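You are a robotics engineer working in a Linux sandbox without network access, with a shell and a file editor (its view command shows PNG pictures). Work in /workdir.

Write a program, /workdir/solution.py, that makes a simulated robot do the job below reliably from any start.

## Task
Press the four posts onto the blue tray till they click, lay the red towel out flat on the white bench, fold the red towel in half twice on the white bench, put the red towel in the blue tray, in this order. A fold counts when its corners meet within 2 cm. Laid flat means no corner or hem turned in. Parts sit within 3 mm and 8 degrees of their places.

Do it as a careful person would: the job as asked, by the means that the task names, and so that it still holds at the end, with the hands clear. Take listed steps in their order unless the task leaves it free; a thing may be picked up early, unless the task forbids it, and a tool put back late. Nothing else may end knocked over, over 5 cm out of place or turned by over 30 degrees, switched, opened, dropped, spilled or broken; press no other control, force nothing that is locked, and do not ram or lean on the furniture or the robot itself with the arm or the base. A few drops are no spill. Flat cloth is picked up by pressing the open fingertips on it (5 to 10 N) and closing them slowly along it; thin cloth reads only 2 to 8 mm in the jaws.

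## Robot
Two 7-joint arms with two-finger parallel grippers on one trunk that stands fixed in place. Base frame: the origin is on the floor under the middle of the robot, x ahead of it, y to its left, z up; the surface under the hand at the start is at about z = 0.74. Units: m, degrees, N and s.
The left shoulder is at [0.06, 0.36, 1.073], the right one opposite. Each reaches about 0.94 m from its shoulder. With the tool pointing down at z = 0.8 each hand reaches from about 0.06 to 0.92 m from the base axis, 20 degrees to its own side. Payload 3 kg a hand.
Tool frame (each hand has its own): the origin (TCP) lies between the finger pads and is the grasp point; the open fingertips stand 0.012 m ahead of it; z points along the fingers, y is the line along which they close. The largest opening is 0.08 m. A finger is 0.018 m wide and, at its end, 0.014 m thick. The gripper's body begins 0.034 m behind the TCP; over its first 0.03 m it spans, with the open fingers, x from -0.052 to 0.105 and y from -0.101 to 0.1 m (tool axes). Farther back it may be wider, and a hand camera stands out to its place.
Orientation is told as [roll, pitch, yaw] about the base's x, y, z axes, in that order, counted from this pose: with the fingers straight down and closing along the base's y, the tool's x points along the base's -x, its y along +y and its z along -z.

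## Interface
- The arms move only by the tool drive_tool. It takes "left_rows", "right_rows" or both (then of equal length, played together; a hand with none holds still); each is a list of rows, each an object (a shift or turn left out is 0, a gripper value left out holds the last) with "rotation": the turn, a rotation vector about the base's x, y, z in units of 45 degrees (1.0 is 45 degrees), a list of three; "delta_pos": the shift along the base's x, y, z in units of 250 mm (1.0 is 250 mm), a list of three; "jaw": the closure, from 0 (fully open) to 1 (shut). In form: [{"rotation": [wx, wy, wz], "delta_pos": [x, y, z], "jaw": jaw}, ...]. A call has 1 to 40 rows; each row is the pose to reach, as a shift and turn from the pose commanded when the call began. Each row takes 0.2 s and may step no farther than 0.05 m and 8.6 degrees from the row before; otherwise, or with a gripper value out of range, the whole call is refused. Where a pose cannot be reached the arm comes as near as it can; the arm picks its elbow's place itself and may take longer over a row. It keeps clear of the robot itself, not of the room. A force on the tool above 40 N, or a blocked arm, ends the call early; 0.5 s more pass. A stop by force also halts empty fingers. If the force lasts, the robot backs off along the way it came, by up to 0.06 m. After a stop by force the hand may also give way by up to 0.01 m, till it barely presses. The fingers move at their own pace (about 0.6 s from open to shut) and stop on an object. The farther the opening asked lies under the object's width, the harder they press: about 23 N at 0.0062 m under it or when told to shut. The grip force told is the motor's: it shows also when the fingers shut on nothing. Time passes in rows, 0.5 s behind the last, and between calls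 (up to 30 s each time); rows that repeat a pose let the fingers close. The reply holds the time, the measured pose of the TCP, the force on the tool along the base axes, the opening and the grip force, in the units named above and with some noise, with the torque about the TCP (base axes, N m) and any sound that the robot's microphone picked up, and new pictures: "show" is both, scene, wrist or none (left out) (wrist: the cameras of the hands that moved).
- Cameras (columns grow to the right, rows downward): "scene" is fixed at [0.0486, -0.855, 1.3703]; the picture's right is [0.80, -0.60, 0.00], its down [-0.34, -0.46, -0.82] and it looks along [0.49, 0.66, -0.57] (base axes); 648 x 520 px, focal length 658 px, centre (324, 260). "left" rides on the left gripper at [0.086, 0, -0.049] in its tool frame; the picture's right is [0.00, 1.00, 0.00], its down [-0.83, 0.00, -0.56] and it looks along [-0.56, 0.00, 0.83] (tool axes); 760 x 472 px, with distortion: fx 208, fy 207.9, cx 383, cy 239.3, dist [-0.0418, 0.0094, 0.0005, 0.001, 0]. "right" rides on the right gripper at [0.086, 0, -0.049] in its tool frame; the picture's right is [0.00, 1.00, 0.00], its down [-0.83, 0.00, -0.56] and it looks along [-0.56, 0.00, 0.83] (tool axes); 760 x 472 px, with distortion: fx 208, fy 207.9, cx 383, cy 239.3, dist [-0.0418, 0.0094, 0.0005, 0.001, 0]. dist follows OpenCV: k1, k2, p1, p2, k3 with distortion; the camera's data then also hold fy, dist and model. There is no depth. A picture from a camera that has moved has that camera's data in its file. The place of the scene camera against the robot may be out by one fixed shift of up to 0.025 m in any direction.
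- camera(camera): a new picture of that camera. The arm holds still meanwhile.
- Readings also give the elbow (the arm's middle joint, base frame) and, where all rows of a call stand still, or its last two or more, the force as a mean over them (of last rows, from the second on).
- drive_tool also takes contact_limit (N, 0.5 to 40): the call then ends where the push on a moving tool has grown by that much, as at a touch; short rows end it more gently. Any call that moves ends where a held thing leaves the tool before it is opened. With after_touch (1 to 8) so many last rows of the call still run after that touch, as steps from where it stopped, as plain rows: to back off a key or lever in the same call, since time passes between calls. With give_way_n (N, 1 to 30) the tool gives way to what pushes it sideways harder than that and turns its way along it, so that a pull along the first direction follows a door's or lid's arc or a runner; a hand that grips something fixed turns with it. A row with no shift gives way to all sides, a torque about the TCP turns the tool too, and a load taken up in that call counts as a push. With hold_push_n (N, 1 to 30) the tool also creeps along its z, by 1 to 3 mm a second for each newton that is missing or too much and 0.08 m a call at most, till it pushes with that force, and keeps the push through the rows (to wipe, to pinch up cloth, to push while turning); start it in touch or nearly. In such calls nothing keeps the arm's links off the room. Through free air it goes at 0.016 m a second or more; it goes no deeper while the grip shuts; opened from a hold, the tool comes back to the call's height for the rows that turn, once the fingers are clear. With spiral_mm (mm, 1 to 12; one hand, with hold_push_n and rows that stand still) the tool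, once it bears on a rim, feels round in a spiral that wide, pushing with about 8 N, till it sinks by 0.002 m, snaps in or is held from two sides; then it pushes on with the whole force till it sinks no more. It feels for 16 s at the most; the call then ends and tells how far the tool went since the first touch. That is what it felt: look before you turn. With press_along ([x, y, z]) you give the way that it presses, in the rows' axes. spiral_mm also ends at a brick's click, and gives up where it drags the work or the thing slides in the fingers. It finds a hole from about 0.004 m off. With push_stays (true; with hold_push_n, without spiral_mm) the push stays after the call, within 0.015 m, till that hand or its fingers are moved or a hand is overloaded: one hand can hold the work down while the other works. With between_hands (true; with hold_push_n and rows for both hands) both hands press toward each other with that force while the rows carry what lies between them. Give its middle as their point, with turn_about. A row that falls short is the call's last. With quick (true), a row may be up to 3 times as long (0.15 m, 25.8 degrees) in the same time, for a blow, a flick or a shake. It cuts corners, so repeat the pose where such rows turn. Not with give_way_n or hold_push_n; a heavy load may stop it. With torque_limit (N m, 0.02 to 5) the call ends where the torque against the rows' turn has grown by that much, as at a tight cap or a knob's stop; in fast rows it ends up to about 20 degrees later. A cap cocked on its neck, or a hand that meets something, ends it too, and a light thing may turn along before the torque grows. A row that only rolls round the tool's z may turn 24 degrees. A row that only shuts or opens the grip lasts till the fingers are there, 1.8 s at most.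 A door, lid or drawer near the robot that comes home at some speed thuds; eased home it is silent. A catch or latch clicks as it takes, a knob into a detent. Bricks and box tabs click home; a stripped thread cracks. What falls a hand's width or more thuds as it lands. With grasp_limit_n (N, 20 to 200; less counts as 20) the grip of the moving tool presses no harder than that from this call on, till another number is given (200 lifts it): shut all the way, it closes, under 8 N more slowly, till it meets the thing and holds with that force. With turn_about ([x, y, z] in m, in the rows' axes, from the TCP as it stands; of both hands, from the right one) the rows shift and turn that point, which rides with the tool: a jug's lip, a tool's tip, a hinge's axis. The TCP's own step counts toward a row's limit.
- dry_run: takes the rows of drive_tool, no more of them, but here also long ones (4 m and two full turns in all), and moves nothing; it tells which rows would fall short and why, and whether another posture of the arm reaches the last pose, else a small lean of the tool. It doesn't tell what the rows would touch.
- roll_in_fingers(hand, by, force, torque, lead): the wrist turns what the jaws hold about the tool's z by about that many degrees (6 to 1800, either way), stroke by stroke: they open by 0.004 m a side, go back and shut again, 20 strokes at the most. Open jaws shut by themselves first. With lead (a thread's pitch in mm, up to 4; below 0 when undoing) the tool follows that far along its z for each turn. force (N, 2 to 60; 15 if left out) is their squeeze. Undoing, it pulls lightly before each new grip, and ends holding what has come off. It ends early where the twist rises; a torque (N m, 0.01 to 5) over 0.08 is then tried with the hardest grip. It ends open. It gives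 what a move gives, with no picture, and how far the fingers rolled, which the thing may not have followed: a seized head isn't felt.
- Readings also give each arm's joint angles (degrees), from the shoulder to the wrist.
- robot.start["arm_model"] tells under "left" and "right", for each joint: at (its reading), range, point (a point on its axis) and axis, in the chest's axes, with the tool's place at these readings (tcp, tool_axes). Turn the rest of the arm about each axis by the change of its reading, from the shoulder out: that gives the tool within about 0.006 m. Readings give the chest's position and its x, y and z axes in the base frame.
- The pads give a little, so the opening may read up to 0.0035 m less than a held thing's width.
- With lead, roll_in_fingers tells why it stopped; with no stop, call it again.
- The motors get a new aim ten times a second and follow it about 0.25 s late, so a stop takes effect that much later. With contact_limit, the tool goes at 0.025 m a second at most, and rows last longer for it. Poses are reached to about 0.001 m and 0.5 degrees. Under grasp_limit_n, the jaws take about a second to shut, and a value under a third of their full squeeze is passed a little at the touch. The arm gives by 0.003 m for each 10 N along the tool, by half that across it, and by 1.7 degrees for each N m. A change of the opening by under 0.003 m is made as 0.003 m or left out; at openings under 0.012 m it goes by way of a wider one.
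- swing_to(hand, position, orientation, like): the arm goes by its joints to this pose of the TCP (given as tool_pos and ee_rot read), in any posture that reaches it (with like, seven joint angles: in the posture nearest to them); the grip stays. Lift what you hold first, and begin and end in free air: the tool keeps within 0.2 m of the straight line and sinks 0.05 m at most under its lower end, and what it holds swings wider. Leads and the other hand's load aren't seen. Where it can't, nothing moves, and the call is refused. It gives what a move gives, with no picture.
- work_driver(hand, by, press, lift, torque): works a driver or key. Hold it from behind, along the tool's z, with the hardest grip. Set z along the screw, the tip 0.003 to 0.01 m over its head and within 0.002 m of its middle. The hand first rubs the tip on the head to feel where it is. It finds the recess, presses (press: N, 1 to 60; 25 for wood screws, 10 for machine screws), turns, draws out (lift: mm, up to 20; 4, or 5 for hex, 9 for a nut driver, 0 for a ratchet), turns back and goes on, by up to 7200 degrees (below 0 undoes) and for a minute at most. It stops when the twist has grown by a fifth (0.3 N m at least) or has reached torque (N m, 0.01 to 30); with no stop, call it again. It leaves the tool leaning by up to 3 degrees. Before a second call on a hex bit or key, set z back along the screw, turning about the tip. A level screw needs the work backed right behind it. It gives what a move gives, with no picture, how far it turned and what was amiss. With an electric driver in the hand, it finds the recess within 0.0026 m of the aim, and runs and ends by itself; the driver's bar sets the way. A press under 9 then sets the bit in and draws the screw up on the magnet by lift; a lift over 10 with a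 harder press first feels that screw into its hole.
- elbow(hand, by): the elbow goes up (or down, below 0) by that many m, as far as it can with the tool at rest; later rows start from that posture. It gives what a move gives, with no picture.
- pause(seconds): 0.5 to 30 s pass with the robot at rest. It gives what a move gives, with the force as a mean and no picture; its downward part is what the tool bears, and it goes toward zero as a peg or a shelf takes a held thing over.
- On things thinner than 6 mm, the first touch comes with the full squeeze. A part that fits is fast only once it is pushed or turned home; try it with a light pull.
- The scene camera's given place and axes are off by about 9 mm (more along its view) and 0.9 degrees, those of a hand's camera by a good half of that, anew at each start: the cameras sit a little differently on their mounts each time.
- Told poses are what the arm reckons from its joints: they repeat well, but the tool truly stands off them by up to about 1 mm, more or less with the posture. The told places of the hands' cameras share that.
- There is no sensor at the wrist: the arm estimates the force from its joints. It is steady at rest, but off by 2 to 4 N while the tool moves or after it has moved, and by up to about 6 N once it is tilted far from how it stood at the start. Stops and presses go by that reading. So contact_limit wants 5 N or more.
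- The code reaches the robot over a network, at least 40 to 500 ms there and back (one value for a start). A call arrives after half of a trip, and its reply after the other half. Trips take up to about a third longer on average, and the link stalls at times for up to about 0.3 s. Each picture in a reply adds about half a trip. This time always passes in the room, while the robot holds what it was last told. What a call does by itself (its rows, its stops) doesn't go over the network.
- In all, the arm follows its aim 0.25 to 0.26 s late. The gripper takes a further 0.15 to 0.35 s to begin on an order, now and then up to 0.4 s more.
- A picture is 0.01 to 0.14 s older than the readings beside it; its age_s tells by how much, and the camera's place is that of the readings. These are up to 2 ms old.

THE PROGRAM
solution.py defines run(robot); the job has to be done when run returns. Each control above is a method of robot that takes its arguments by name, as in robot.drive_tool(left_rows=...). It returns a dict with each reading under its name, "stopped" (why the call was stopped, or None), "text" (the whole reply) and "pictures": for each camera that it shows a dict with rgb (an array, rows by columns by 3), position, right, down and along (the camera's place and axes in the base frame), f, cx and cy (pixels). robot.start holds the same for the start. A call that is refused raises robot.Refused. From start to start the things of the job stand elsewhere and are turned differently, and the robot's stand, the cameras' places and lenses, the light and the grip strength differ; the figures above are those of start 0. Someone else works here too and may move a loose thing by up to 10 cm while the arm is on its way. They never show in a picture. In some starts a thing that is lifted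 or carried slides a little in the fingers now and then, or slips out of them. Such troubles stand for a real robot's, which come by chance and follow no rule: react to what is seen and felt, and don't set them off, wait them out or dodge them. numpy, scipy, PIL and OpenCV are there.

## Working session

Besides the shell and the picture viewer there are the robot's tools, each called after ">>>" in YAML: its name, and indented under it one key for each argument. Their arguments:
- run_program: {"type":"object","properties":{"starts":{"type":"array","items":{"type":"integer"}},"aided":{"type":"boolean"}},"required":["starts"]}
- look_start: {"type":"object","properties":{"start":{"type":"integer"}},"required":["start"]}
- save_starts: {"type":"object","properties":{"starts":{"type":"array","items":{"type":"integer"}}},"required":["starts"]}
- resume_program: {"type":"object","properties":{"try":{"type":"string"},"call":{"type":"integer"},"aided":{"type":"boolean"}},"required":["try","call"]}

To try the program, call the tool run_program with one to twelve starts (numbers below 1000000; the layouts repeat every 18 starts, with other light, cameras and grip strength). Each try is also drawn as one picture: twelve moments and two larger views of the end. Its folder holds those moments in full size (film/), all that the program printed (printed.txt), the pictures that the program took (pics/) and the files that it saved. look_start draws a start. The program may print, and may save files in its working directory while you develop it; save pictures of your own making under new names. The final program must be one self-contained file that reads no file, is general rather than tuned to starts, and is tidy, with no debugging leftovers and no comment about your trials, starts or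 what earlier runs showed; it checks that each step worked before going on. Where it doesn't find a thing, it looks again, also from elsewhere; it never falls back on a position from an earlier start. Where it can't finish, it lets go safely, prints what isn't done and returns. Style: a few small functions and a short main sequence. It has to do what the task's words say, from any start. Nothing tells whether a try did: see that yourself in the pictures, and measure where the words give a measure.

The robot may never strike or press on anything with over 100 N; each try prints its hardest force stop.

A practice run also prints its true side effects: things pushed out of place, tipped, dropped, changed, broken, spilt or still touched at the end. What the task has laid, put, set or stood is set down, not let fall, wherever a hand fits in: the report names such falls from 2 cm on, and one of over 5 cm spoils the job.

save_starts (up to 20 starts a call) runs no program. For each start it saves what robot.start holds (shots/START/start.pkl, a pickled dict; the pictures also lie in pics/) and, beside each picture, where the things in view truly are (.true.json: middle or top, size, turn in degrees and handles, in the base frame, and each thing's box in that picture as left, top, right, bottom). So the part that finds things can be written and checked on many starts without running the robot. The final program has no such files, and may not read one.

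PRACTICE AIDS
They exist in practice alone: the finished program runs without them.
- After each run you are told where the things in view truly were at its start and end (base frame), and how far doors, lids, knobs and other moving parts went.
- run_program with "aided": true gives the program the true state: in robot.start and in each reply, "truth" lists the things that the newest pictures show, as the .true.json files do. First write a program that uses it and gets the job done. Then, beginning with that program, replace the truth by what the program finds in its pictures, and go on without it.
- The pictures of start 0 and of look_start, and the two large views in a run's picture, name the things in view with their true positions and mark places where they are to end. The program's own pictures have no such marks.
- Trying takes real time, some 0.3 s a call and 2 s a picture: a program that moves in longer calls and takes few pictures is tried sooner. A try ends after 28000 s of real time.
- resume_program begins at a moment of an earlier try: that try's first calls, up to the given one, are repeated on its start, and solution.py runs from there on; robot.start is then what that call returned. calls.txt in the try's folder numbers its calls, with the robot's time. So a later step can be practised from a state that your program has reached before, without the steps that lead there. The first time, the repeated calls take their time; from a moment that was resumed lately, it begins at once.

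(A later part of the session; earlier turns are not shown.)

```bash
cd /workdir && cat src/50_cloth.py src/60_towel.py
```

```text
# ---------------------------------------------------------------- handling cloth

PINCH_Z, HOVER = BENCH + 0.016, 0.11
# A pinch has the TCP at these places (outward, leftward) from a corner's tip as the jaws are open and shut. Its styles
# are the hand's turn from the outward direction, its added tilt and their cost.
# Fingers that start on the cloth take its top layer only; one that starts beside it scoops up all layers.
Pinch = namedtuple('Pinch', 'open shut opening styles')
ANY_PINCH = Pinch((-.02, 0), (-.02, 0), .04, [(flip + skew, 0, abs(skew) / 25) for flip in (0, 180) for skew in (0, -30, 30, -60, 60)])
# An end is held a flap's length from its hem and a little inside its sides; the flap is swept out when it is let go.
FLAP, INSET, SWEEP = 0.05, 0.012, 0.06


def scoops(pair, inset=INSET):
    """The places (corner, pinch) for the two corners of an end: one finger holds the cloth, the other sweeps the hem in."""
    outward, opening, places = bearing(pair[1].tip - pair[0].tip) - 90, FLAP + .006, []
    for corner, side in zip(pair, (1, -1)):
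        ends = [spin(45 * side) @ [part * opening - FLAP, side * (inset + 1.4 * max(corner.blunt - .008, 0))] for part in (.5, 0)]
        styles = [(135 * side, tilt, abs(tilt) / 40) for tilt in (0, -12, 12, -24)]
        places.append((corner._replace(outward=outward - 45 * side), Pinch(*ends, opening, styles)))
    return places


def leaning(arm, spot, height, yaw):
    """A pose whose fingers lean outward where the arm is stretched, and inward where it is cramped."""
    reach = spot - arm.shoulder
    far, most = np.hypot(np.linalg.norm(reach), height - .1), 22 + 80 * height
    lean = 250 * (far - np.clip(far, .36, .68)) * unit(reach) @ heading(yaw)
    return np.array([*spot, PINCH_Z + height, yaw, -np.clip(lean, -most, most)])


def above(pose):
    """A pose to hover over a grip, drawn back along the fingers."""
    return raised(pose, HOVER) + [*(HOVER * np.tan(np.radians(pose[4])) * heading(pose[3])), 0, 0, 0]


# A station (x, y, height, facing) places the middle between the hands and turns the held edge to face a way.
# Steps (back, height) count from where that edge is to end.

def trailing(depth, inset=.014):
    """Steps that let a hanging towel down, its free hem first, and draw it out flat."""
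    return [(depth + .075, depth - inset + .03), (depth + .035, depth - inset - .015), (inset + .01, .03), (inset, .025), (inset, .003)]


def course(start, end, steps):
    """The stations from a grip on the bench up, round and through the steps; the seventh is the first step."""
    lay = np.array([(*(end[:2] - back * heading(end[3])), height, end[3]) for back, height in steps])
    lifted = start + [.7, .7, 1, 0] * (lay[0] - start)
    return np.array([start + [0, 0, .04, 0], *np.linspace(lifted, lay[0], 6), *lay[1:]])


def carried(arm, grip, start, stations):
    """The poses of a hand that has a grip at one station and keeps it through others."""
    added = [0, 0, 0, 0, grip[4] - leaning(arm, grip[:2], 0, grip[3])[4]]
    return [leaning(arm, [x, y] + spin(facing - start[3]) @ (grip[:2] - start[:2]), height, grip[3] + facing - start[3]) + added
            for x, y, height, facing in stations]


def plan_together(choices):
    """From each arm's (ways, extra costs, opening), the cheapest plans on which the arms keep apart; or None."""
    plans = {}
    for arm, (ways, extra, opening) in choices.items():
        found = arm.plan(ways, extra, swing=False, opening=opening, alone=True, count=200)
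        plans[arm] = list({(way.tobytes(), *np.round(posture[:5] / 30)): (cost, posture, way)
                           for cost, posture, way in found[::-1]}.values())
        if not found:
            return None
    if len(plans) == 1:
        return {arm: min(plans[arm], key=lambda plan: plan[0])}
    paths = densify(np.array([[way[0], *way] for found in plans.values() for _, _, way in found]), .05, 15)
    bodies = []
    for (arm, found), own in zip(plans.items(), np.split(paths, [len(paths) - len(plans[arm])])):
        joints = [np.array([posture for _, posture, _ in found])]
        for poses in own.swapaxes(0, 1):
            joints.append(arm.inverse(poses, joints[-1])[0])
        centres, radii = arm.spheres(np.hstack(joints).reshape(-1, 7), .04)
        bodies.append(zip(found, centres.reshape(len(found), len(joints), -1, 3)))
    near = []  # DEV
    for (one, ours), (other, theirs) in sorted(itertools.product(*bodies), key=lambda both: both[0][0][0] + both[1][0][0]):
        if gap_between(ours, theirs, radii).min() > 0:
            return dict(zip(plans, (one, other)))
        g = gap_between(ours, theirs, radii); near.append((round(g.min(), 3), int(g.argmin()), len(g), round(one[0], 1), round(other[0], 1), one[2][1, 3:].round().tolist(), other[2][1, 3:].round().tolist()))  # DEV
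    log('TOO NEAR', near[0], max(near))  # DEV
    return None


class Hold:
    """One hand or two at the towel's rim, each with its pinch, and the course along which they are to carry it."""

    def __init__(self, cell, places, facing):
        self.cell = cell
        self.corners, self.pinches = ({arm: place[part] for arm, place in places.items()} for part in (0, 1))
        self.spots = {arm: corner.tip + spin(corner.outward) @ pinch.shut for arm, (corner, pinch) in places.items()}
        self.start = np.array([*np.mean(list(self.spots.values()), 0), 0, facing])
        self.stations = self.plans = self.grips = self.middle = None

    def plan(self, stations):
        """Find postures in which the hands can go through the stations. Tells whether there are any."""
        self.stations, choices = stations, {}
        for arm, pinch in self.pinches.items():
            ways = []
            for turn, tilt, _ in pinch.styles:
                grip = leaning(arm, self.spots[arm], 0, self.corners[arm].outward + turn) + [0, 0, 0, 0, tilt]
                poses = carried(arm, grip, self.start, self.stations)
                ways.append([above(grip), grip, *poses, above(poses[-1])])
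            choices[arm] = ways, [cost for _, _, cost in pinch.styles], pinch.opening
        self.plans = plan_together(choices)
        log('HOLD', [a.name for a in self.spots], self.start, stations[-1], self.plans and np.array([p[0] for p in self.plans.values()]))  # DEV
        return self.plans is not None

    @property
    def cost(self):
        return sum(plan[0] for plan in self.plans.values())

    def hover(self):
        """Swing the hands over their places. Tells whether they got there."""
        for arm, plan in sorted(self.plans.items(), key=lambda item: -item[0].side):
            if arm.other not in self.plans:
                arm.other.park()
            if np.isinf(arm.rate_swings(plan[1][None])[0]):
                arm.park()
            if np.isinf(arm.rate_swings(plan[1][None])[0]) or arm.take_up([plan]) is None:
                return False
        return True

    def aim(self, arm, skew=0, shut=False):
        """The pose at a hand's place as a close look shows it; None if the towel has been moved."""
        corner, pinch, planned = self.corners[arm], self.pinches[arm], self.plans[arm][2][1]
        seen = Outline(self.cell, arm.look(), corner.tip)
        sharp = seen.corner_near(corner.tip, corner.outward, .03) if corner.blunt < .012 else None
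        log('AIM', arm.name, skew, sharp and sharp.tip - corner.tip, np.linalg.norm(seen.rim - corner.tip, axis=1).min())  # DEV
        if not sharp and np.linalg.norm(seen.rim - corner.tip, axis=1).min() > .025 + corner.blunt:
            return None
        self.corners[arm] = corner = corner._replace(tip=(sharp or corner).tip)
        spot = corner.tip + spin(corner.outward + skew) @ (pinch.shut if shut else pinch.open)
        return np.array([*spot, planned[2], planned[3] + skew, planned[4]])

    def work_jaws(self, arms, parts, **options):
        """Take the jaws through parts of their openings, each hand moving as its pinch asks."""
        rows = {}
        for arm in arms:
            pinch, turn = self.pinches[arm], arm.pose[3] - self.plans[arm][2][1, 3]
            way = spin(self.corners[arm].outward + turn) @ np.subtract(pinch.open, pinch.shut)
            rows[f'{arm.name}_rows'] = [{'jaw': float(max(1 - part * pinch.opening / MAX_OPENING, 0)),
                                         'delta_pos': [*((part - parts[0]) * way / .25).tolist(), 0.0]} for part in parts]
        return self.cell.call('drive_tool', **rows, **options)

    def shut(self, arms):
        """Press the fingertips down and close them slowly, going on where a snag stops them."""
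        parts = [1] * 4 + [*np.linspace(1, .3, 7), 0, 0]
        for push in (7, 4, 3):
            if not self.work_jaws(arms, parts, hold_push_n=push)['stopped']:
                break
            parts = [*np.linspace(max(arm.read('grip_width') / self.pinches[arm].opening for arm in arms), .3, 6), 0, 0]

    def holds(self, arm):
        return .0007 < arm.read('grip_width') < .02

    def take(self):
        """Press the open fingertips down and close them along the bench; a hand that misses tries again, turned a little."""
        waiting = list(self.plans)
        for skew in (0, 20, -20, 10) if self.hover() else ():
            grips = {arm: self.aim(arm, skew) for arm in waiting}
            if any(grip is None for grip in grips.values()):
                break
            self.work_jaws(grips, [1])
            self.cell.drive({arm: [raised(grip, .03), raised(grip, .006)] for arm, grip in grips.items()}, speed=.1)
            self.shut(grips)
            self.cell.drive({arm: [raised(arm.pose, .012)] for arm in grips}, speed=.06)
            log('PINCH', [a.name for a in grips], np.array([a.read('grip_width') for a in grips]))  # DEV
            waiting = [arm for arm in self.plans if not self.holds(arm)]
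            if not waiting:
                self.settle_grips()
                return True
            self.let_go(waiting, press=False)
        self.let_go([arm for arm in self.plans if arm not in waiting], press=False)
        return False

    def settle_grips(self, slack=.002):
        """Centre the grips on the first station, as far apart as the hands now stand."""
        span = np.linalg.norm(np.ptp([arm.pose[:2] for arm in self.plans], axis=0))
        self.grips = {arm: np.array([*(self.start[:2] + unit(self.spots[arm] - self.start[:2]) * (span - slack) / 2), *way[1, 2:]])
                      for arm, (_, _, way) in self.plans.items()}

    def follow(self, stations, speed=.16):
        """Move without setting the towel swinging, and go on to the end if it slips. Tells whether it is still held."""
        ways = {arm: carried(arm, grip, self.start, stations) for arm, grip in self.grips.items()}
        if self.cell.drive(ways, speed=speed, ease=5)['stopped']:
            self.cell.drive({arm: poses[-1:] for arm, poses in ways.items()}, speed=speed)
        return all(map(self.holds, ways))

    def stretch(self):
        """Draw the hanging towel taut between the hands."""
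        left, right = self.cell.left, self.cell.right
        apart = right.pose[:2] + .58 * unit(left.pose[:2] - right.pose[:2])
        left.move([[*apart, *left.pose[2:]]], speed=.025, contact_limit=7)
        self.settle_grips(.008)
        log('SPAN', np.linalg.norm(left.pose[:2] - right.pose[:2]))  # DEV

    def let_go(self, arms, press=True):
        """Open the jaws, if need be pressing lightly to smooth the pleat, and lift the hands off."""
        if arms:
            self.work_jaws(arms, *([[0] * 4 + [*np.linspace(.3, 1.1, 6)]] if press else [[.6]]), **({'hold_push_n': 4} if press else {}))
            self.cell.drive({arm: [raised(arm.pose, .035), above(arm.pose)] for arm in arms}, speed=.12)

    def sweep_out(self):
        """Open the jaws and sweep the flap out forward, then lift the hands off."""
        ahead = np.array([*(SWEEP * heading(self.stations[-1, 3])), 0, 0, 0])
        self.cell.drive({arm: [arm.pose, arm.pose, arm.pose + ahead] for arm in self.grips}, speed=.06, opening=.03)
        self.cell.drive({arm: [raised(arm.pose, .035), above(arm.pose)] for arm in self.grips}, speed=.12)


# ---------------------------------------------------------------- the towel

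HALF, QUARTER = np.array([TOWEL[1] / 2, TOWEL[0]]), np.array([TOWEL[0] / 2, TOWEL[1] / 2])
SQUARE = np.array(list(itertools.product(np.linspace(-.5, .5, 7), repeat=2)))
FLANKS = [(0, 42), (42, 0), (6, 48), (48, 6)]  # the square's points that the hands may take next


def look_at_towel(cell, spot, distance=.4):
    """The towel's whole outline: seen from over a spot, else from over the part in sight or from elsewhere."""
    others = [(cell.front + .27, cell.tray[1] + y) for y in (.45, .1, .7)]
    for _ in range(6):
        arm = cell.right if spot[1] < cell.tray[1] + .15 else cell.left
        arm.other.park()
        view = arm.look_at(spot, distance, tilts=(25, 15, 0, -15))
        towel = Outline(cell, view) if view else None
        if towel and towel.area > .01 and not towel.cut.any() and np.linalg.norm(towel.middle - spot) < .15:
            towel_truth(cell, 'seen')  # DEV
            return towel
        if towel and towel.area > .003:
            spot, distance = towel.middle, min(distance + .05, .5)
        elif others:
            spot = others.pop(0)
    raise Unfinished('the towel was not found')


def strain(arm, spots, height=0):
    reach = np.hypot(np.linalg.norm(spots - arm.shoulder, axis=-1), max(height - .1, 0))
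    return np.maximum((reach - .7) / .08, (.44 - reach) / .07).clip(0) ** 2


def handiest_end(hold, facing, size, steps):
    """The cost of the best place to lay the towel with a size (depth, width), facing a way, and the station there."""
    cell, turn = hold.cell, facing - hold.start[3]
    middles = level_grid(cell.front + np.arange(.1, .45, .015), cell.tray[1] + np.arange(.2, .8, .015))[..., :2].reshape(-1, 2)
    rim = middles[:, None] + (SQUARE * size) @ spin(facing).T
    room = np.min([cell.beside_tray(rim) - .1, cell.before_leaflet(rim, BENCH) - .055,
                   2 * (rim[..., 0] - cell.front - .03), .5 * (cell.end - .2 - rim[..., 1])], axis=(0, 2))
    costs = (np.minimum(room, 0) / .025) ** 2 + (turn / 120) ** 2
    costs += np.min([strain(cell.left, rim[:, a]) + strain(cell.right, rim[:, b]) for a, b in FLANKS], 0)
    ends = middles + size[0] / 2 * heading(facing)
    for arm, spot in hold.spots.items():
        hands = ends + spin(turn) @ (spot - hold.start[:2])
        costs += np.max([strain(arm, hands - back * heading(facing), height) for back, height in steps], 0) + strain(arm, spot)
    return costs.min() + np.linalg.norm(ends[costs.argmin()] - hold.start[:2]), np.array([*ends[costs.argmin()], 0, facing])


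def best_hold(options, steps, tries=5):
    """Of options (cost, end, hold), the cheapest hold that the arms can carry through; or None."""
    for _, end, hold in sorted(options, key=lambda option: option[0])[:tries]:
        if hold.plan(course(hold.start, end, steps)):
            hold.middle = end[:2] - (steps[1][0] - .035) / 2 * heading(end[3])
            return hold
    return None


def two_handed(cell, towel, places, steps, flip):
    """Options for taking two places (corner, pinch), one in each hand, and laying the towel down, flipped or as it lies."""
    options = []
    for right, left in (places, places[::-1]):
        across = 90 + wrap(bearing(left[0].tip - right[0].tip) - 90)
        side = 90 if ((left[0].tip - towel.middle) @ heading(across + 90) > 0) != flip else -90
        if abs(across - 90) < 125:
            hold = Hold(cell, {cell.right: right, cell.left: left}, across + side)
            for final in (45, 60, 70, 80, 90, 100, 110):
                cost, end = handiest_end(hold, final + side, TOWEL, steps)
                options.append((cost + ((final - 90) / 20) ** 2 + ((across - 90) / 120) ** 2, end, hold))
    return options


def hold_by_pair(cell, towel, tried):
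    """A hold on two corners that seem to end a long hem or, failing that, on two that lie opposite; or None.
    A layer that lies over the hem falls open only if the towel is flipped."""
    ranked, steps = [], trailing(TOWEL[0])
    for pair in itertools.combinations(towel.corners, 2):
        poorer, better = sorted(pair, key=lambda corner: corner.merit)
        line = better.tip - poorer.tip
        span, merit = np.linalg.norm(line), poorer.merit + better.merit
        repeats = sum(all(np.linalg.norm(spots - corner.tip, axis=1).min() < .05 for corner in pair) for spots in tried)
        if 25 < abs(wrap(better.outward - bearing(line))) < 65 and .45 < span < .54 and better.merit > .5:
            covered = towel.runs_along(poorer.tip, better.tip) < .5
            ranked.append((2 + merit - 15 * abs(span - TOWEL[1]) - 1.2 * covered - 1.5 * repeats, pair, covered or repeats > 1))
        elif span > .5:
            ranked.append((.5 * merit + 5 * (span - .6) - .3 * repeats, pair, False))
    log('PAIRS', [(round(m, 2), np.round([c.tip for c in p], 2).tolist(), f) for m, p, f in ranked])  # DEV
    return first(best_hold(two_handed(cell, towel, [(corner, ANY_PINCH) for corner in pair], steps, flip), steps)
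                 for score, pair, flip in sorted(ranked, key=lambda item: -item[0])[:4] if score > -.4)


def hold_by_one(cell, towel, tried):
    """A hold on the likeliest of the towel's own corners, or on any spot of its rim; or None."""
    spots = towel.rim[::len(towel.rim) // 8]
    corners = towel.corners + [Corner(spot, bearing(spot - towel.middle), 0, -1) for spot in spots]
    steps, size = trailing(.58, .02), np.array([.58, .2])

    def promise(corner):
        repeats = sum(np.linalg.norm(spots - corner.tip, axis=1).min() < .04 for spots in tried)
        return corner.merit + np.linalg.norm(corner.tip - towel.middle) - .5 * repeats

    for corner in sorted(corners, key=promise, reverse=True):
        holds = [Hold(cell, {arm: (corner, ANY_PINCH)}, corner.outward) for arm in (cell.left, cell.right)]
        hold = best_hold([(*handiest_end(hold, corner.outward + wrap(facing - corner.outward), size, steps), hold)
                          for hold in holds for facing in (-105, -90, -75, 75, 90, 105)], steps)
        if hold:
            return hold
    return None


def lay_out(cell, towel, tried):
    """Hang the towel up and lay it down more open. Hung by one corner it shows the opposite one; hung by these, the others."""
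    hold = hold_by_pair(cell, towel, tried) or hold_by_one(cell, towel, tried)
    if hold is None:
        raise Unfinished('the towel lies out of reach')
    if not hold.take():
        tried.append(np.array([*hold.spots.values()]))
        return towel.middle
    if hold.follow(hold.stations[:7], .22) and len(hold.grips) == 2:
        hold.stretch()
    if hold.follow(hold.stations[6:]):
        tried.append(np.array([arm.pose[:2] for arm in hold.grips]))
    hold.let_go(hold.grips)
    return hold.middle


def turn_over(cell, towel, corners):
    """Lay the open towel down on its other face, which brings what was tucked under to the top. Tells where it lies then."""
    steps, options = [*trailing(TOWEL[0], FLAP), (FLAP - SWEEP, .003)], []
    for pair in (corners[1:3], [corners[3], corners[0]]):
        options += [(cost + 40 * (pair[0].blunt + pair[1].blunt), end, hold)
                    for cost, end, hold in two_handed(cell, towel, scoops(pair), steps, True)]
    hold = best_hold(options, steps, 14)
    if hold is None or not hold.take():
        return None
    hold.follow(hold.stations[:7], .22)
    scene(cell, 'hung')  # DEV
    hold.follow(hold.stations[6:-1])
    hold.sweep_out()
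    return hold.middle


def wipe(cell, corner):
    """Pin the towel with one fingertip and wipe a corner outward with the other."""
    depth = .036 + 1.6 * corner.blunt
    pinch = Pinch((MAX_OPENING / 2 - depth, 0), (-depth, 0), MAX_OPENING,
                  [(turn, tilt, abs(tilt) / 25) for turn in (-90, 90) for tilt in (0, -15, 15)])
    holds = [Hold(cell, {arm: (corner, pinch)}, corner.outward) for arm in (cell.left, cell.right)]
    stroke = np.array([holds[0].start + [*(MAX_OPENING / 2 * heading(corner.outward)), .003, 0]])
    hold = min((hold for hold in holds if hold.plan(stroke)), key=lambda hold: hold.cost, default=None)
    if hold and hold.hover():
        arm, = hold.plans
        pose = hold.aim(arm, shut=True)
        if pose is not None:
            arm.move([raised(pose, .05)], opening=0)
            arm.move([raised(pose, .03), raised(pose, .005)], speed=.1)
            hold.let_go([arm])
            arm.look()  # DEV


def faults(towel, corners, slack):
    """The corners that are turned in, or that end a side which is too short."""
    tips = np.array([corner.tip for corner in corners])
    short = np.tile(TOWEL, 2) - np.linalg.norm(np.roll(tips, -1, 0) - tips, axis=1) > 1.5 * slack
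    return [corner for k, corner in enumerate(corners) if corner.blunt > slack or short[k] or short[k - 1]]


def spread_towel(cell, spot):
    """Lay the towel out flat, with no corner or hem turned in."""
    tried, mends = [], 0
    for _ in range(18):
        towel = look_at_towel(cell, spot)
        corners = towel.as_rectangle(TOWEL, .055)
        if corners is None:
            spot = lay_out(cell, towel, tried)
            continue
        faulty, spot = faults(towel, corners, .009 + .001 * max(mends - 3, 0)), towel.middle
        log('FAULTS', mends, len(faulty))  # DEV
        if not faulty:
            return towel
        mends += 1
        if mends % 2:
            for corner in faulty:
                wipe(cell, corner)
        else:
            spot = first([turn_over(cell, towel, corners), spot])
    raise Unfinished('the towel could not be laid flat')
```

```bash
cd /workdir && cat src/70_fold.py src/80_tray.py src/90_main.py
```

```text
# ---------------------------------------------------------------- sliding and folding

def axis_near(towel, lie):
    """The direction of the towel's long axis that is nearest to one believed."""
    return lie + wrap(2 * (box_round(towel.rim)[3] - lie)) / 2


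def slide(cell, start, goal, turn):
    """Press the open fingertips on the towel's middle, and shift and turn it. Tells what part of that one hand could do."""
    height = floor_at(cell, start) - BENCH + .004
    for part in (1, .5, .25):
        choices = []
        for arm in (cell.left, cell.right):
            lines = [[leaning(arm, start + along * (goal - start), height, yaw + along * turn) for along in np.linspace(0, part, 4)]
                     for yaw in range(0, 360, 30)]
            ways = [[above(line[0]), *line, above(line[-1])] for line in lines]
            choices += [(cost, arm, ways) for cost, _, _ in arm.plan(ways, swing=False, alone=True, count=1)]
        for _, arm, ways in sorted(choices, key=lambda choice: choice[0]):
            arm.other.park()
            way = arm.swing(ways)
            if way is not None:
                arm.move([raised(way[1], .03), raised(way[1], .008)], speed=.12, opening=MAX_OPENING)
                push = {'hold_push_n': 5, 'press_along': [0, 0, -1]}
                arm.set_jaws([MAX_OPENING] * 5, **push)
                arm.move(raised(way[2:-1], arm.pose[2] - way[1, 2]), speed=.06, **push)
                arm.move([raised(arm.pose, .03), above(arm.pose)], speed=.12)
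                log('SLID', arm.name, part, start, goal, turn)  # DEV
                return part
    raise Unfinished('the towel lies out of reach')


def shift_towel(cell, towel, lie, goal, wanted):
    """Slide the towel, whose long axis points along lie, toward a place and direction. Returns its outline and lie then."""
    middle, length, _, _ = box_round(towel.rim)
    turn = wrap(wanted - lie)
    part = slide(cell, middle, goal, 1.1 * turn)
    towel = look_at_towel(cell, middle + part * (goal - middle), .2 + .4 * length)
    return towel, axis_near(towel, lie + .9 * part * turn)


def hold_for_fold(cell, pair, size, pulls=(0, .05, .1)):
    """A hold on an end's two corners from which the hands can lift it till half of the towel hangs, and carry it over; or None.
    Where the other end is out of reach, they pull the towel back as they lift it."""
    facing, half = bearing(pair[1].tip - pair[0].tip) + 90, size[1] / 2 - FLAP
    gap, lift = .004 if size is TOWEL else .008, half + .03
    steps = [(0, lift), lift * heading(60), (half, .07), (half + .06, gap), (half + .06 + SWEEP, gap)]
    for pull in pulls:
        hold = Hold(cell, dict(zip((cell.right, cell.left), sorted(scoops(pair), key=lambda place: place[0].tip @ heading(50)))), facing)
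        crease = hold.start[:2] + np.array([(.04 - pull, across * size[0]) for across in (-.5, 0, .5)]) @ spin(facing).T
        stations = [hold.start + [0, 0, .03, 0], *(hold.start + [*((ahead - pull) * heading(facing)), height, 0] for ahead, height in steps)]
        if room_for(cell, crease) > 0 and hold.plan(np.array(stations)):
            return hold
    return None


def room_for(cell, spots):
    """How far spots stay on the free part of the bench."""
    return np.min([cell.beside_tray(spots) - .015, cell.before_leaflet(spots, BENCH) - .005, spots[..., 0] - cell.front], axis=(0, -1))


def place_for_fold(cell, towel, size, ends):
    """The nearest place and direction of the long axis in which the towel can be folded well from one of its ends."""
    places = []
    for x, y, lie in itertools.product(np.arange(.14, .33, .02), np.arange(.3, .62, .03), range(-90, 270, 10)):
        middle = np.array([cell.front + x, cell.tray[1] + y])
        tips = middle + (ROUND * size[::-1] / 2) @ spin(lie).T
        if room_for(cell, middle + (SQUARE * size[::-1]) @ spin(lie).T) > .01 and -20 < wrap(2 * lie + 90) / 2 + 45 < 110:
            hands = np.array([sorted(middle + (ahead * size[1] * heading(lie) + np.outer([-.5, .5], size[0] * heading(lie + 90))),
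                                     key=lambda spot: spot @ heading(50)) for ahead in (.4, -.25)])
            cost = strain(cell.right, hands[:, 0]).sum() + strain(cell.left, hands[:, 1]).sum()
            places += [(cost + 4 * np.linalg.norm(middle - towel.middle) + abs(wrap(lie - end)) / 60, middle, lie, tips, end) for end in ends]
    for _, middle, lie, tips, end in sorted(places, key=lambda place: place[0])[:40]:
        hold = hold_for_fold(cell, [Corner(tip, 0, 0, 1) for tip in tips[:2]], size, (0, .05))
        if hold and hold.cost < 2.6:
            return middle, end, lie
    raise Unfinished('there is no place where the towel can be folded')


def meet_corners(hold, creased):
    """The poses in which the hands are to come down, by the corners that their cameras show below.
    A creased side stands up from the bench, and so tells wrongly how far aside it lies."""
    station, ahead, aside = hold.stations[-2], {}, []
    turn = spin(station[3])
    for arm, grip in hold.grips.items():
        spot, slant = carried(arm, grip, hold.start, [station])[0][:2], wrap(hold.corners[arm].outward - station[3])
        expected = spot + turn @ (spin(slant) @ hold.pinches[arm].shut * [1, -1] - [.009, 0])
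        below = Outline(hold.cell, arm.look(), spot).corner_near(expected, station[3] + slant / 3, .09)
        log('BELOW', arm.name, below and below.tip, below and (below.tip - expected) @ turn, below and below.blunt)  # DEV
        if below:
            ahead[arm], shift = (below.tip - expected) @ turn
            aside += [shift] if creased is None or heading(hold.corners[arm].outward) @ heading(creased) < 0 else []
    shifts = {arm: turn @ [ahead.get(arm, sum(ahead.values())), np.mean(aside or [0])] for arm in hold.grips}
    return {arm: carried(arm, grip, hold.start, [station + [*shifts[arm], 0, 0]])[0] for arm, grip in hold.grips.items()}


def carry_over(hold, creased):
    """Bring the held end down on the other one. Tells whether it stayed in the hands."""
    cell, ahead = hold.cell, np.array([*heading(hold.start[3]), 0, 0, 0])
    towel_truth(cell, 'taken')  # DEV
    hold.follow(hold.stations[:2], .14)
    scene(cell, 'up')  # DEV
    held = hold.follow(hold.stations[2:-2], .14)
    ends = meet_corners(hold, creased)
    towel_truth(cell, 'near')  # DEV
    cell.drive({arm: [raised(end - .02 * ahead, .025), end] for arm, end in ends.items()}, speed=.1, ease=3)
    for a in hold.grips: a.look()  # DEV
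    towel_truth(cell, 'down')  # DEV
    hold.sweep_out()
    for a in hold.grips: a.look()  # DEV
    return held


def fold_towel(cell, towel, size, lie, ends=(0, 180)):
    """Fold the towel in half, by the end that its long axis points to (0) or by the other (180).
    Returns its outline and the direction from its middle to the crease, or None."""
    for _ in range(6):
        lie, corners = axis_near(towel, lie), towel.as_rectangle(size, .04)
        if corners is None:
            return None
        pairs = {end: max(corners[:2], corners[2:], key=lambda pair: pair[0].tip @ heading(lie + end)) for end in ends}
        holds = {end: hold for end in ends if (hold := hold_for_fold(cell, pairs[end], size))}
        if not holds:
            goal, end, wanted = place_for_fold(cell, towel, size, [lie + end for end in ends])
            towel, lie = shift_towel(cell, towel, lie, goal, wanted - end + lie)
            continue
        end = min(holds, key=lambda end: holds[end].cost)
        hold = holds[end]
        if hold.take():
            held = carry_over(hold, None if size is TOWEL else lie - 90)
            towel = look_at_towel(cell, hold.stations[-3, :2] - .1 * (size[1] - .3) * heading(hold.start[3]), .33)
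            return (towel, lie + end) if held and towel.as_rectangle(HALF if size is TOWEL else QUARTER, .03) else None
        towel = look_at_towel(cell, towel.middle)
    return None


# ---------------------------------------------------------------- into the tray

# The folded towel is drawn in between two posts by its heart, the corner where both creases meet. Its side is 1 if the
# short edge then trails on the left and -1 if on the right. The heart's ways through a long and a short side of the tray
# are given as (inside the rim, toward that side, height).
WAYS_IN = [np.array([(-.03, 0, .012), (-.005, 0, .03), (.07, -.02, .03), (.11, -.02, .022), (.18, .02, .022), (.22, .02, .03),
                     (.278, 0, .03), (.278, 0, .02)]),
           np.array([(-.03, -.055, .012), (-.005, -.055, .04), (.09, -.065, .04), (.15, -.068, .025), (.24, -.072, .022),
                     (.305, -.078, .022), (.305, -.078, .018)])]
TO_HEART, HEART_ANGLE = np.linalg.norm(QUARTER) / 2, bearing(QUARTER[::-1])
HEART_PINCH = Pinch((-.02, 0), (-.02, 0), .065, [(turn, tilt, tilt / 30) for turn in (0, 180) for tilt in (0, 15)])


def way_in(cell, side):
    """The cost of the best way into the tray, and the heart's stations along it."""
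    options = []
    for quarter, skew in itertools.product(range(4), range(-15, 26, 5)):
        inward, (inside, aside, heights) = cell.tray[2] + 90 * quarter, WAYS_IN[quarter % 2].T
        aside = side * (aside + (inside - .1) * np.tan(np.radians(skew)) * (inside < (.25, .1)[quarter % 2]))
        spots = cell.tray[:2] + np.c_[inside - TRAY_HALF[quarter % 2], aside] @ spin(inward).T
        facing = inward + side * skew
        rim = spots[0] - TO_HEART * heading(facing) + (SQUARE * QUARTER[::-1]) @ spin(facing + side * HEART_ANGLE).T
        room = min(cell.before_leaflet(rim, BENCH).min() - .015, (rim[:, 0].min() - cell.front + .03) / 2, 0)
        if heading(inward)[1] < -.3:
            cost = quarter % 2 + (skew / (20, 10)[quarter % 2]) ** 2 + (room / .012) ** 2
            options.append((cost, np.c_[spots, heights, np.full(len(spots), facing)]))
    return min(options, key=lambda option: option[0])


def bring_to_tray(cell, towel, lie, side):
    """Slide the folded towel till its heart points into the tray. Returns its outline and lie, and the way in."""
    for _ in range(6):
        locate_tray(cell)
        stations = way_in(cell, side)[1]
        goal, wanted = stations[0, :2] - TO_HEART * heading(stations[0, 3]), stations[0, 3] + side * HEART_ANGLE
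        log('STAGING', box_round(towel.rim)[0] - goal, wrap(wanted - lie))  # DEV
        if np.linalg.norm(box_round(towel.rim)[0] - goal) < .02 and abs(wrap(wanted - lie)) < 7:
            return towel, lie, stations
        towel, lie = shift_towel(cell, towel, lie, goal, wanted)
    raise Unfinished('the folded towel could not be brought to the tray')


def draw_in(cell, towel, lie, side, stations):
    """Take the heart and draw the towel over the tray's rim. Tells whether the heart was taken."""
    corners, outward = towel.as_rectangle(QUARTER, .04), lie - side * 45
    if corners is None:
        raise Unfinished('the towel has come unfolded')
    heart = max(corners, key=lambda corner: corner.tip @ heading(outward))._replace(outward=outward)
    facing = stations[0, 3] + wrap(lie - side * HEART_ANGLE - stations[0, 3])
    holds = [Hold(cell, {arm: (heart, HEART_PINCH)}, facing) for arm in (cell.right, cell.left)]
    stations = np.array([holds[0].start + [0, 0, .012, 0], *(stations[1:] + [*(spin(outward) @ HEART_PINCH.shut), 0, 0])])
    hold = next((hold for hold in holds if hold.plan(stations)), None)
    if hold is None:
        raise Unfinished('the folded towel could not be drawn into the tray')
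    if not hold.take():
        return False
    scene(cell, 'taken'); hold.follow(stations[:3], .08); scene(cell, 'gate'); hold.follow(stations[3:5], .08); scene(cell, 'half in'); stations = stations[5:]  # DEV
    hold.follow(stations, .08)
    scene(cell, 'in')  # DEV
    hold.let_go(hold.grips, press=False)
    return True


def put_in_tray(cell, towel, lie, side):
    """Bring the folded towel to the tray, draw it in and square it up there."""
    for _ in range(3):
        towel, lie, stations = bring_to_tray(cell, towel, lie, side)
        drawn = draw_in(cell, towel, lie, side, stations)
        towel = look_at_towel(cell, cell.tray[:2] if drawn else towel.middle, .3)
        lie = axis_near(towel, lie)
        if cell.beside_tray(towel.middle) < 0:
            break
    for _ in range(4):
        log('INSIDE', cell.beside_tray(towel.rim).max(), wrap(2 * (cell.tray[2] + 90 - lie)) / 2)  # DEV
        if cell.beside_tray(towel.rim).max() < -.006:
            return
        if cell.beside_tray(towel.middle) < 0:
            towel, lie = shift_towel(cell, towel, lie, cell.tray[:2], lie + wrap(2 * (cell.tray[2] + 90 - lie)) / 2)
    raise Unfinished('the towel does not lie wholly in the tray')


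# ---------------------------------------------------------------- the job

def spread_and_fold(cell, spot):
    """Lay the towel flat and fold it twice, starting afresh if a fold goes wrong. Returns its outline, lie and side."""
    for _ in range(3):
        towel = spread_towel(cell, spot)
        log('STAGE flat', cell.readings['time_s'])  # DEV
        spot, folded = towel.middle, fold_towel(cell, towel, TOWEL, 90)
        log('STAGE fold1', bool(folded), cell.readings['time_s'])  # DEV
        if folded:
            towel, first_crease = folded
            costs = {side: way_in(cell, side)[0] for side in (1, -1)}
            ends = [90 + 90 * side for side in costs if costs[side] < min(costs.values()) + 1]
            folded = fold_towel(cell, towel, HALF, first_crease + 90, ends)
            log('STAGE fold2', bool(folded), cell.readings['time_s'])  # DEV
        if folded:
            towel, second_crease = folded
            side = 1 if abs(wrap(second_crease - first_crease + 90)) < 90 else -1
            return towel, axis_near(towel, second_crease + 90 * side), side
    raise Unfinished('the towel could not be folded')


def do_job(cell):
    survey(cell)
    fit_posts(cell)
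    log('STAGE posts done', cell.readings['time_s'])  # DEV
    spot = cell.heap.data.mean(0) if cell.heap else np.array([cell.front + .27, cell.tray[1] + .45])
    cell.heap, cell.loose = None, []
    cell.left.park()
    cell.end = find_end(cell, cell.left.look())
    put_in_tray(cell, *spread_and_fold(cell, spot))
    log('STAGE done', cell.readings['time_s'])  # DEV


def run(robot):
    cell = Cell(robot)
    try:
        do_job(cell)
    except (Unfinished, robot.Refused) as trouble:
        print('The job is not finished:', trouble)
    except Exception: log(traceback.format_exc()); print('FAILED')  # DEV
    for arm in (cell.left, cell.right):
        try:
            arm.park()
        except (Unfinished, robot.Refused) as trouble:
            print(trouble)
```

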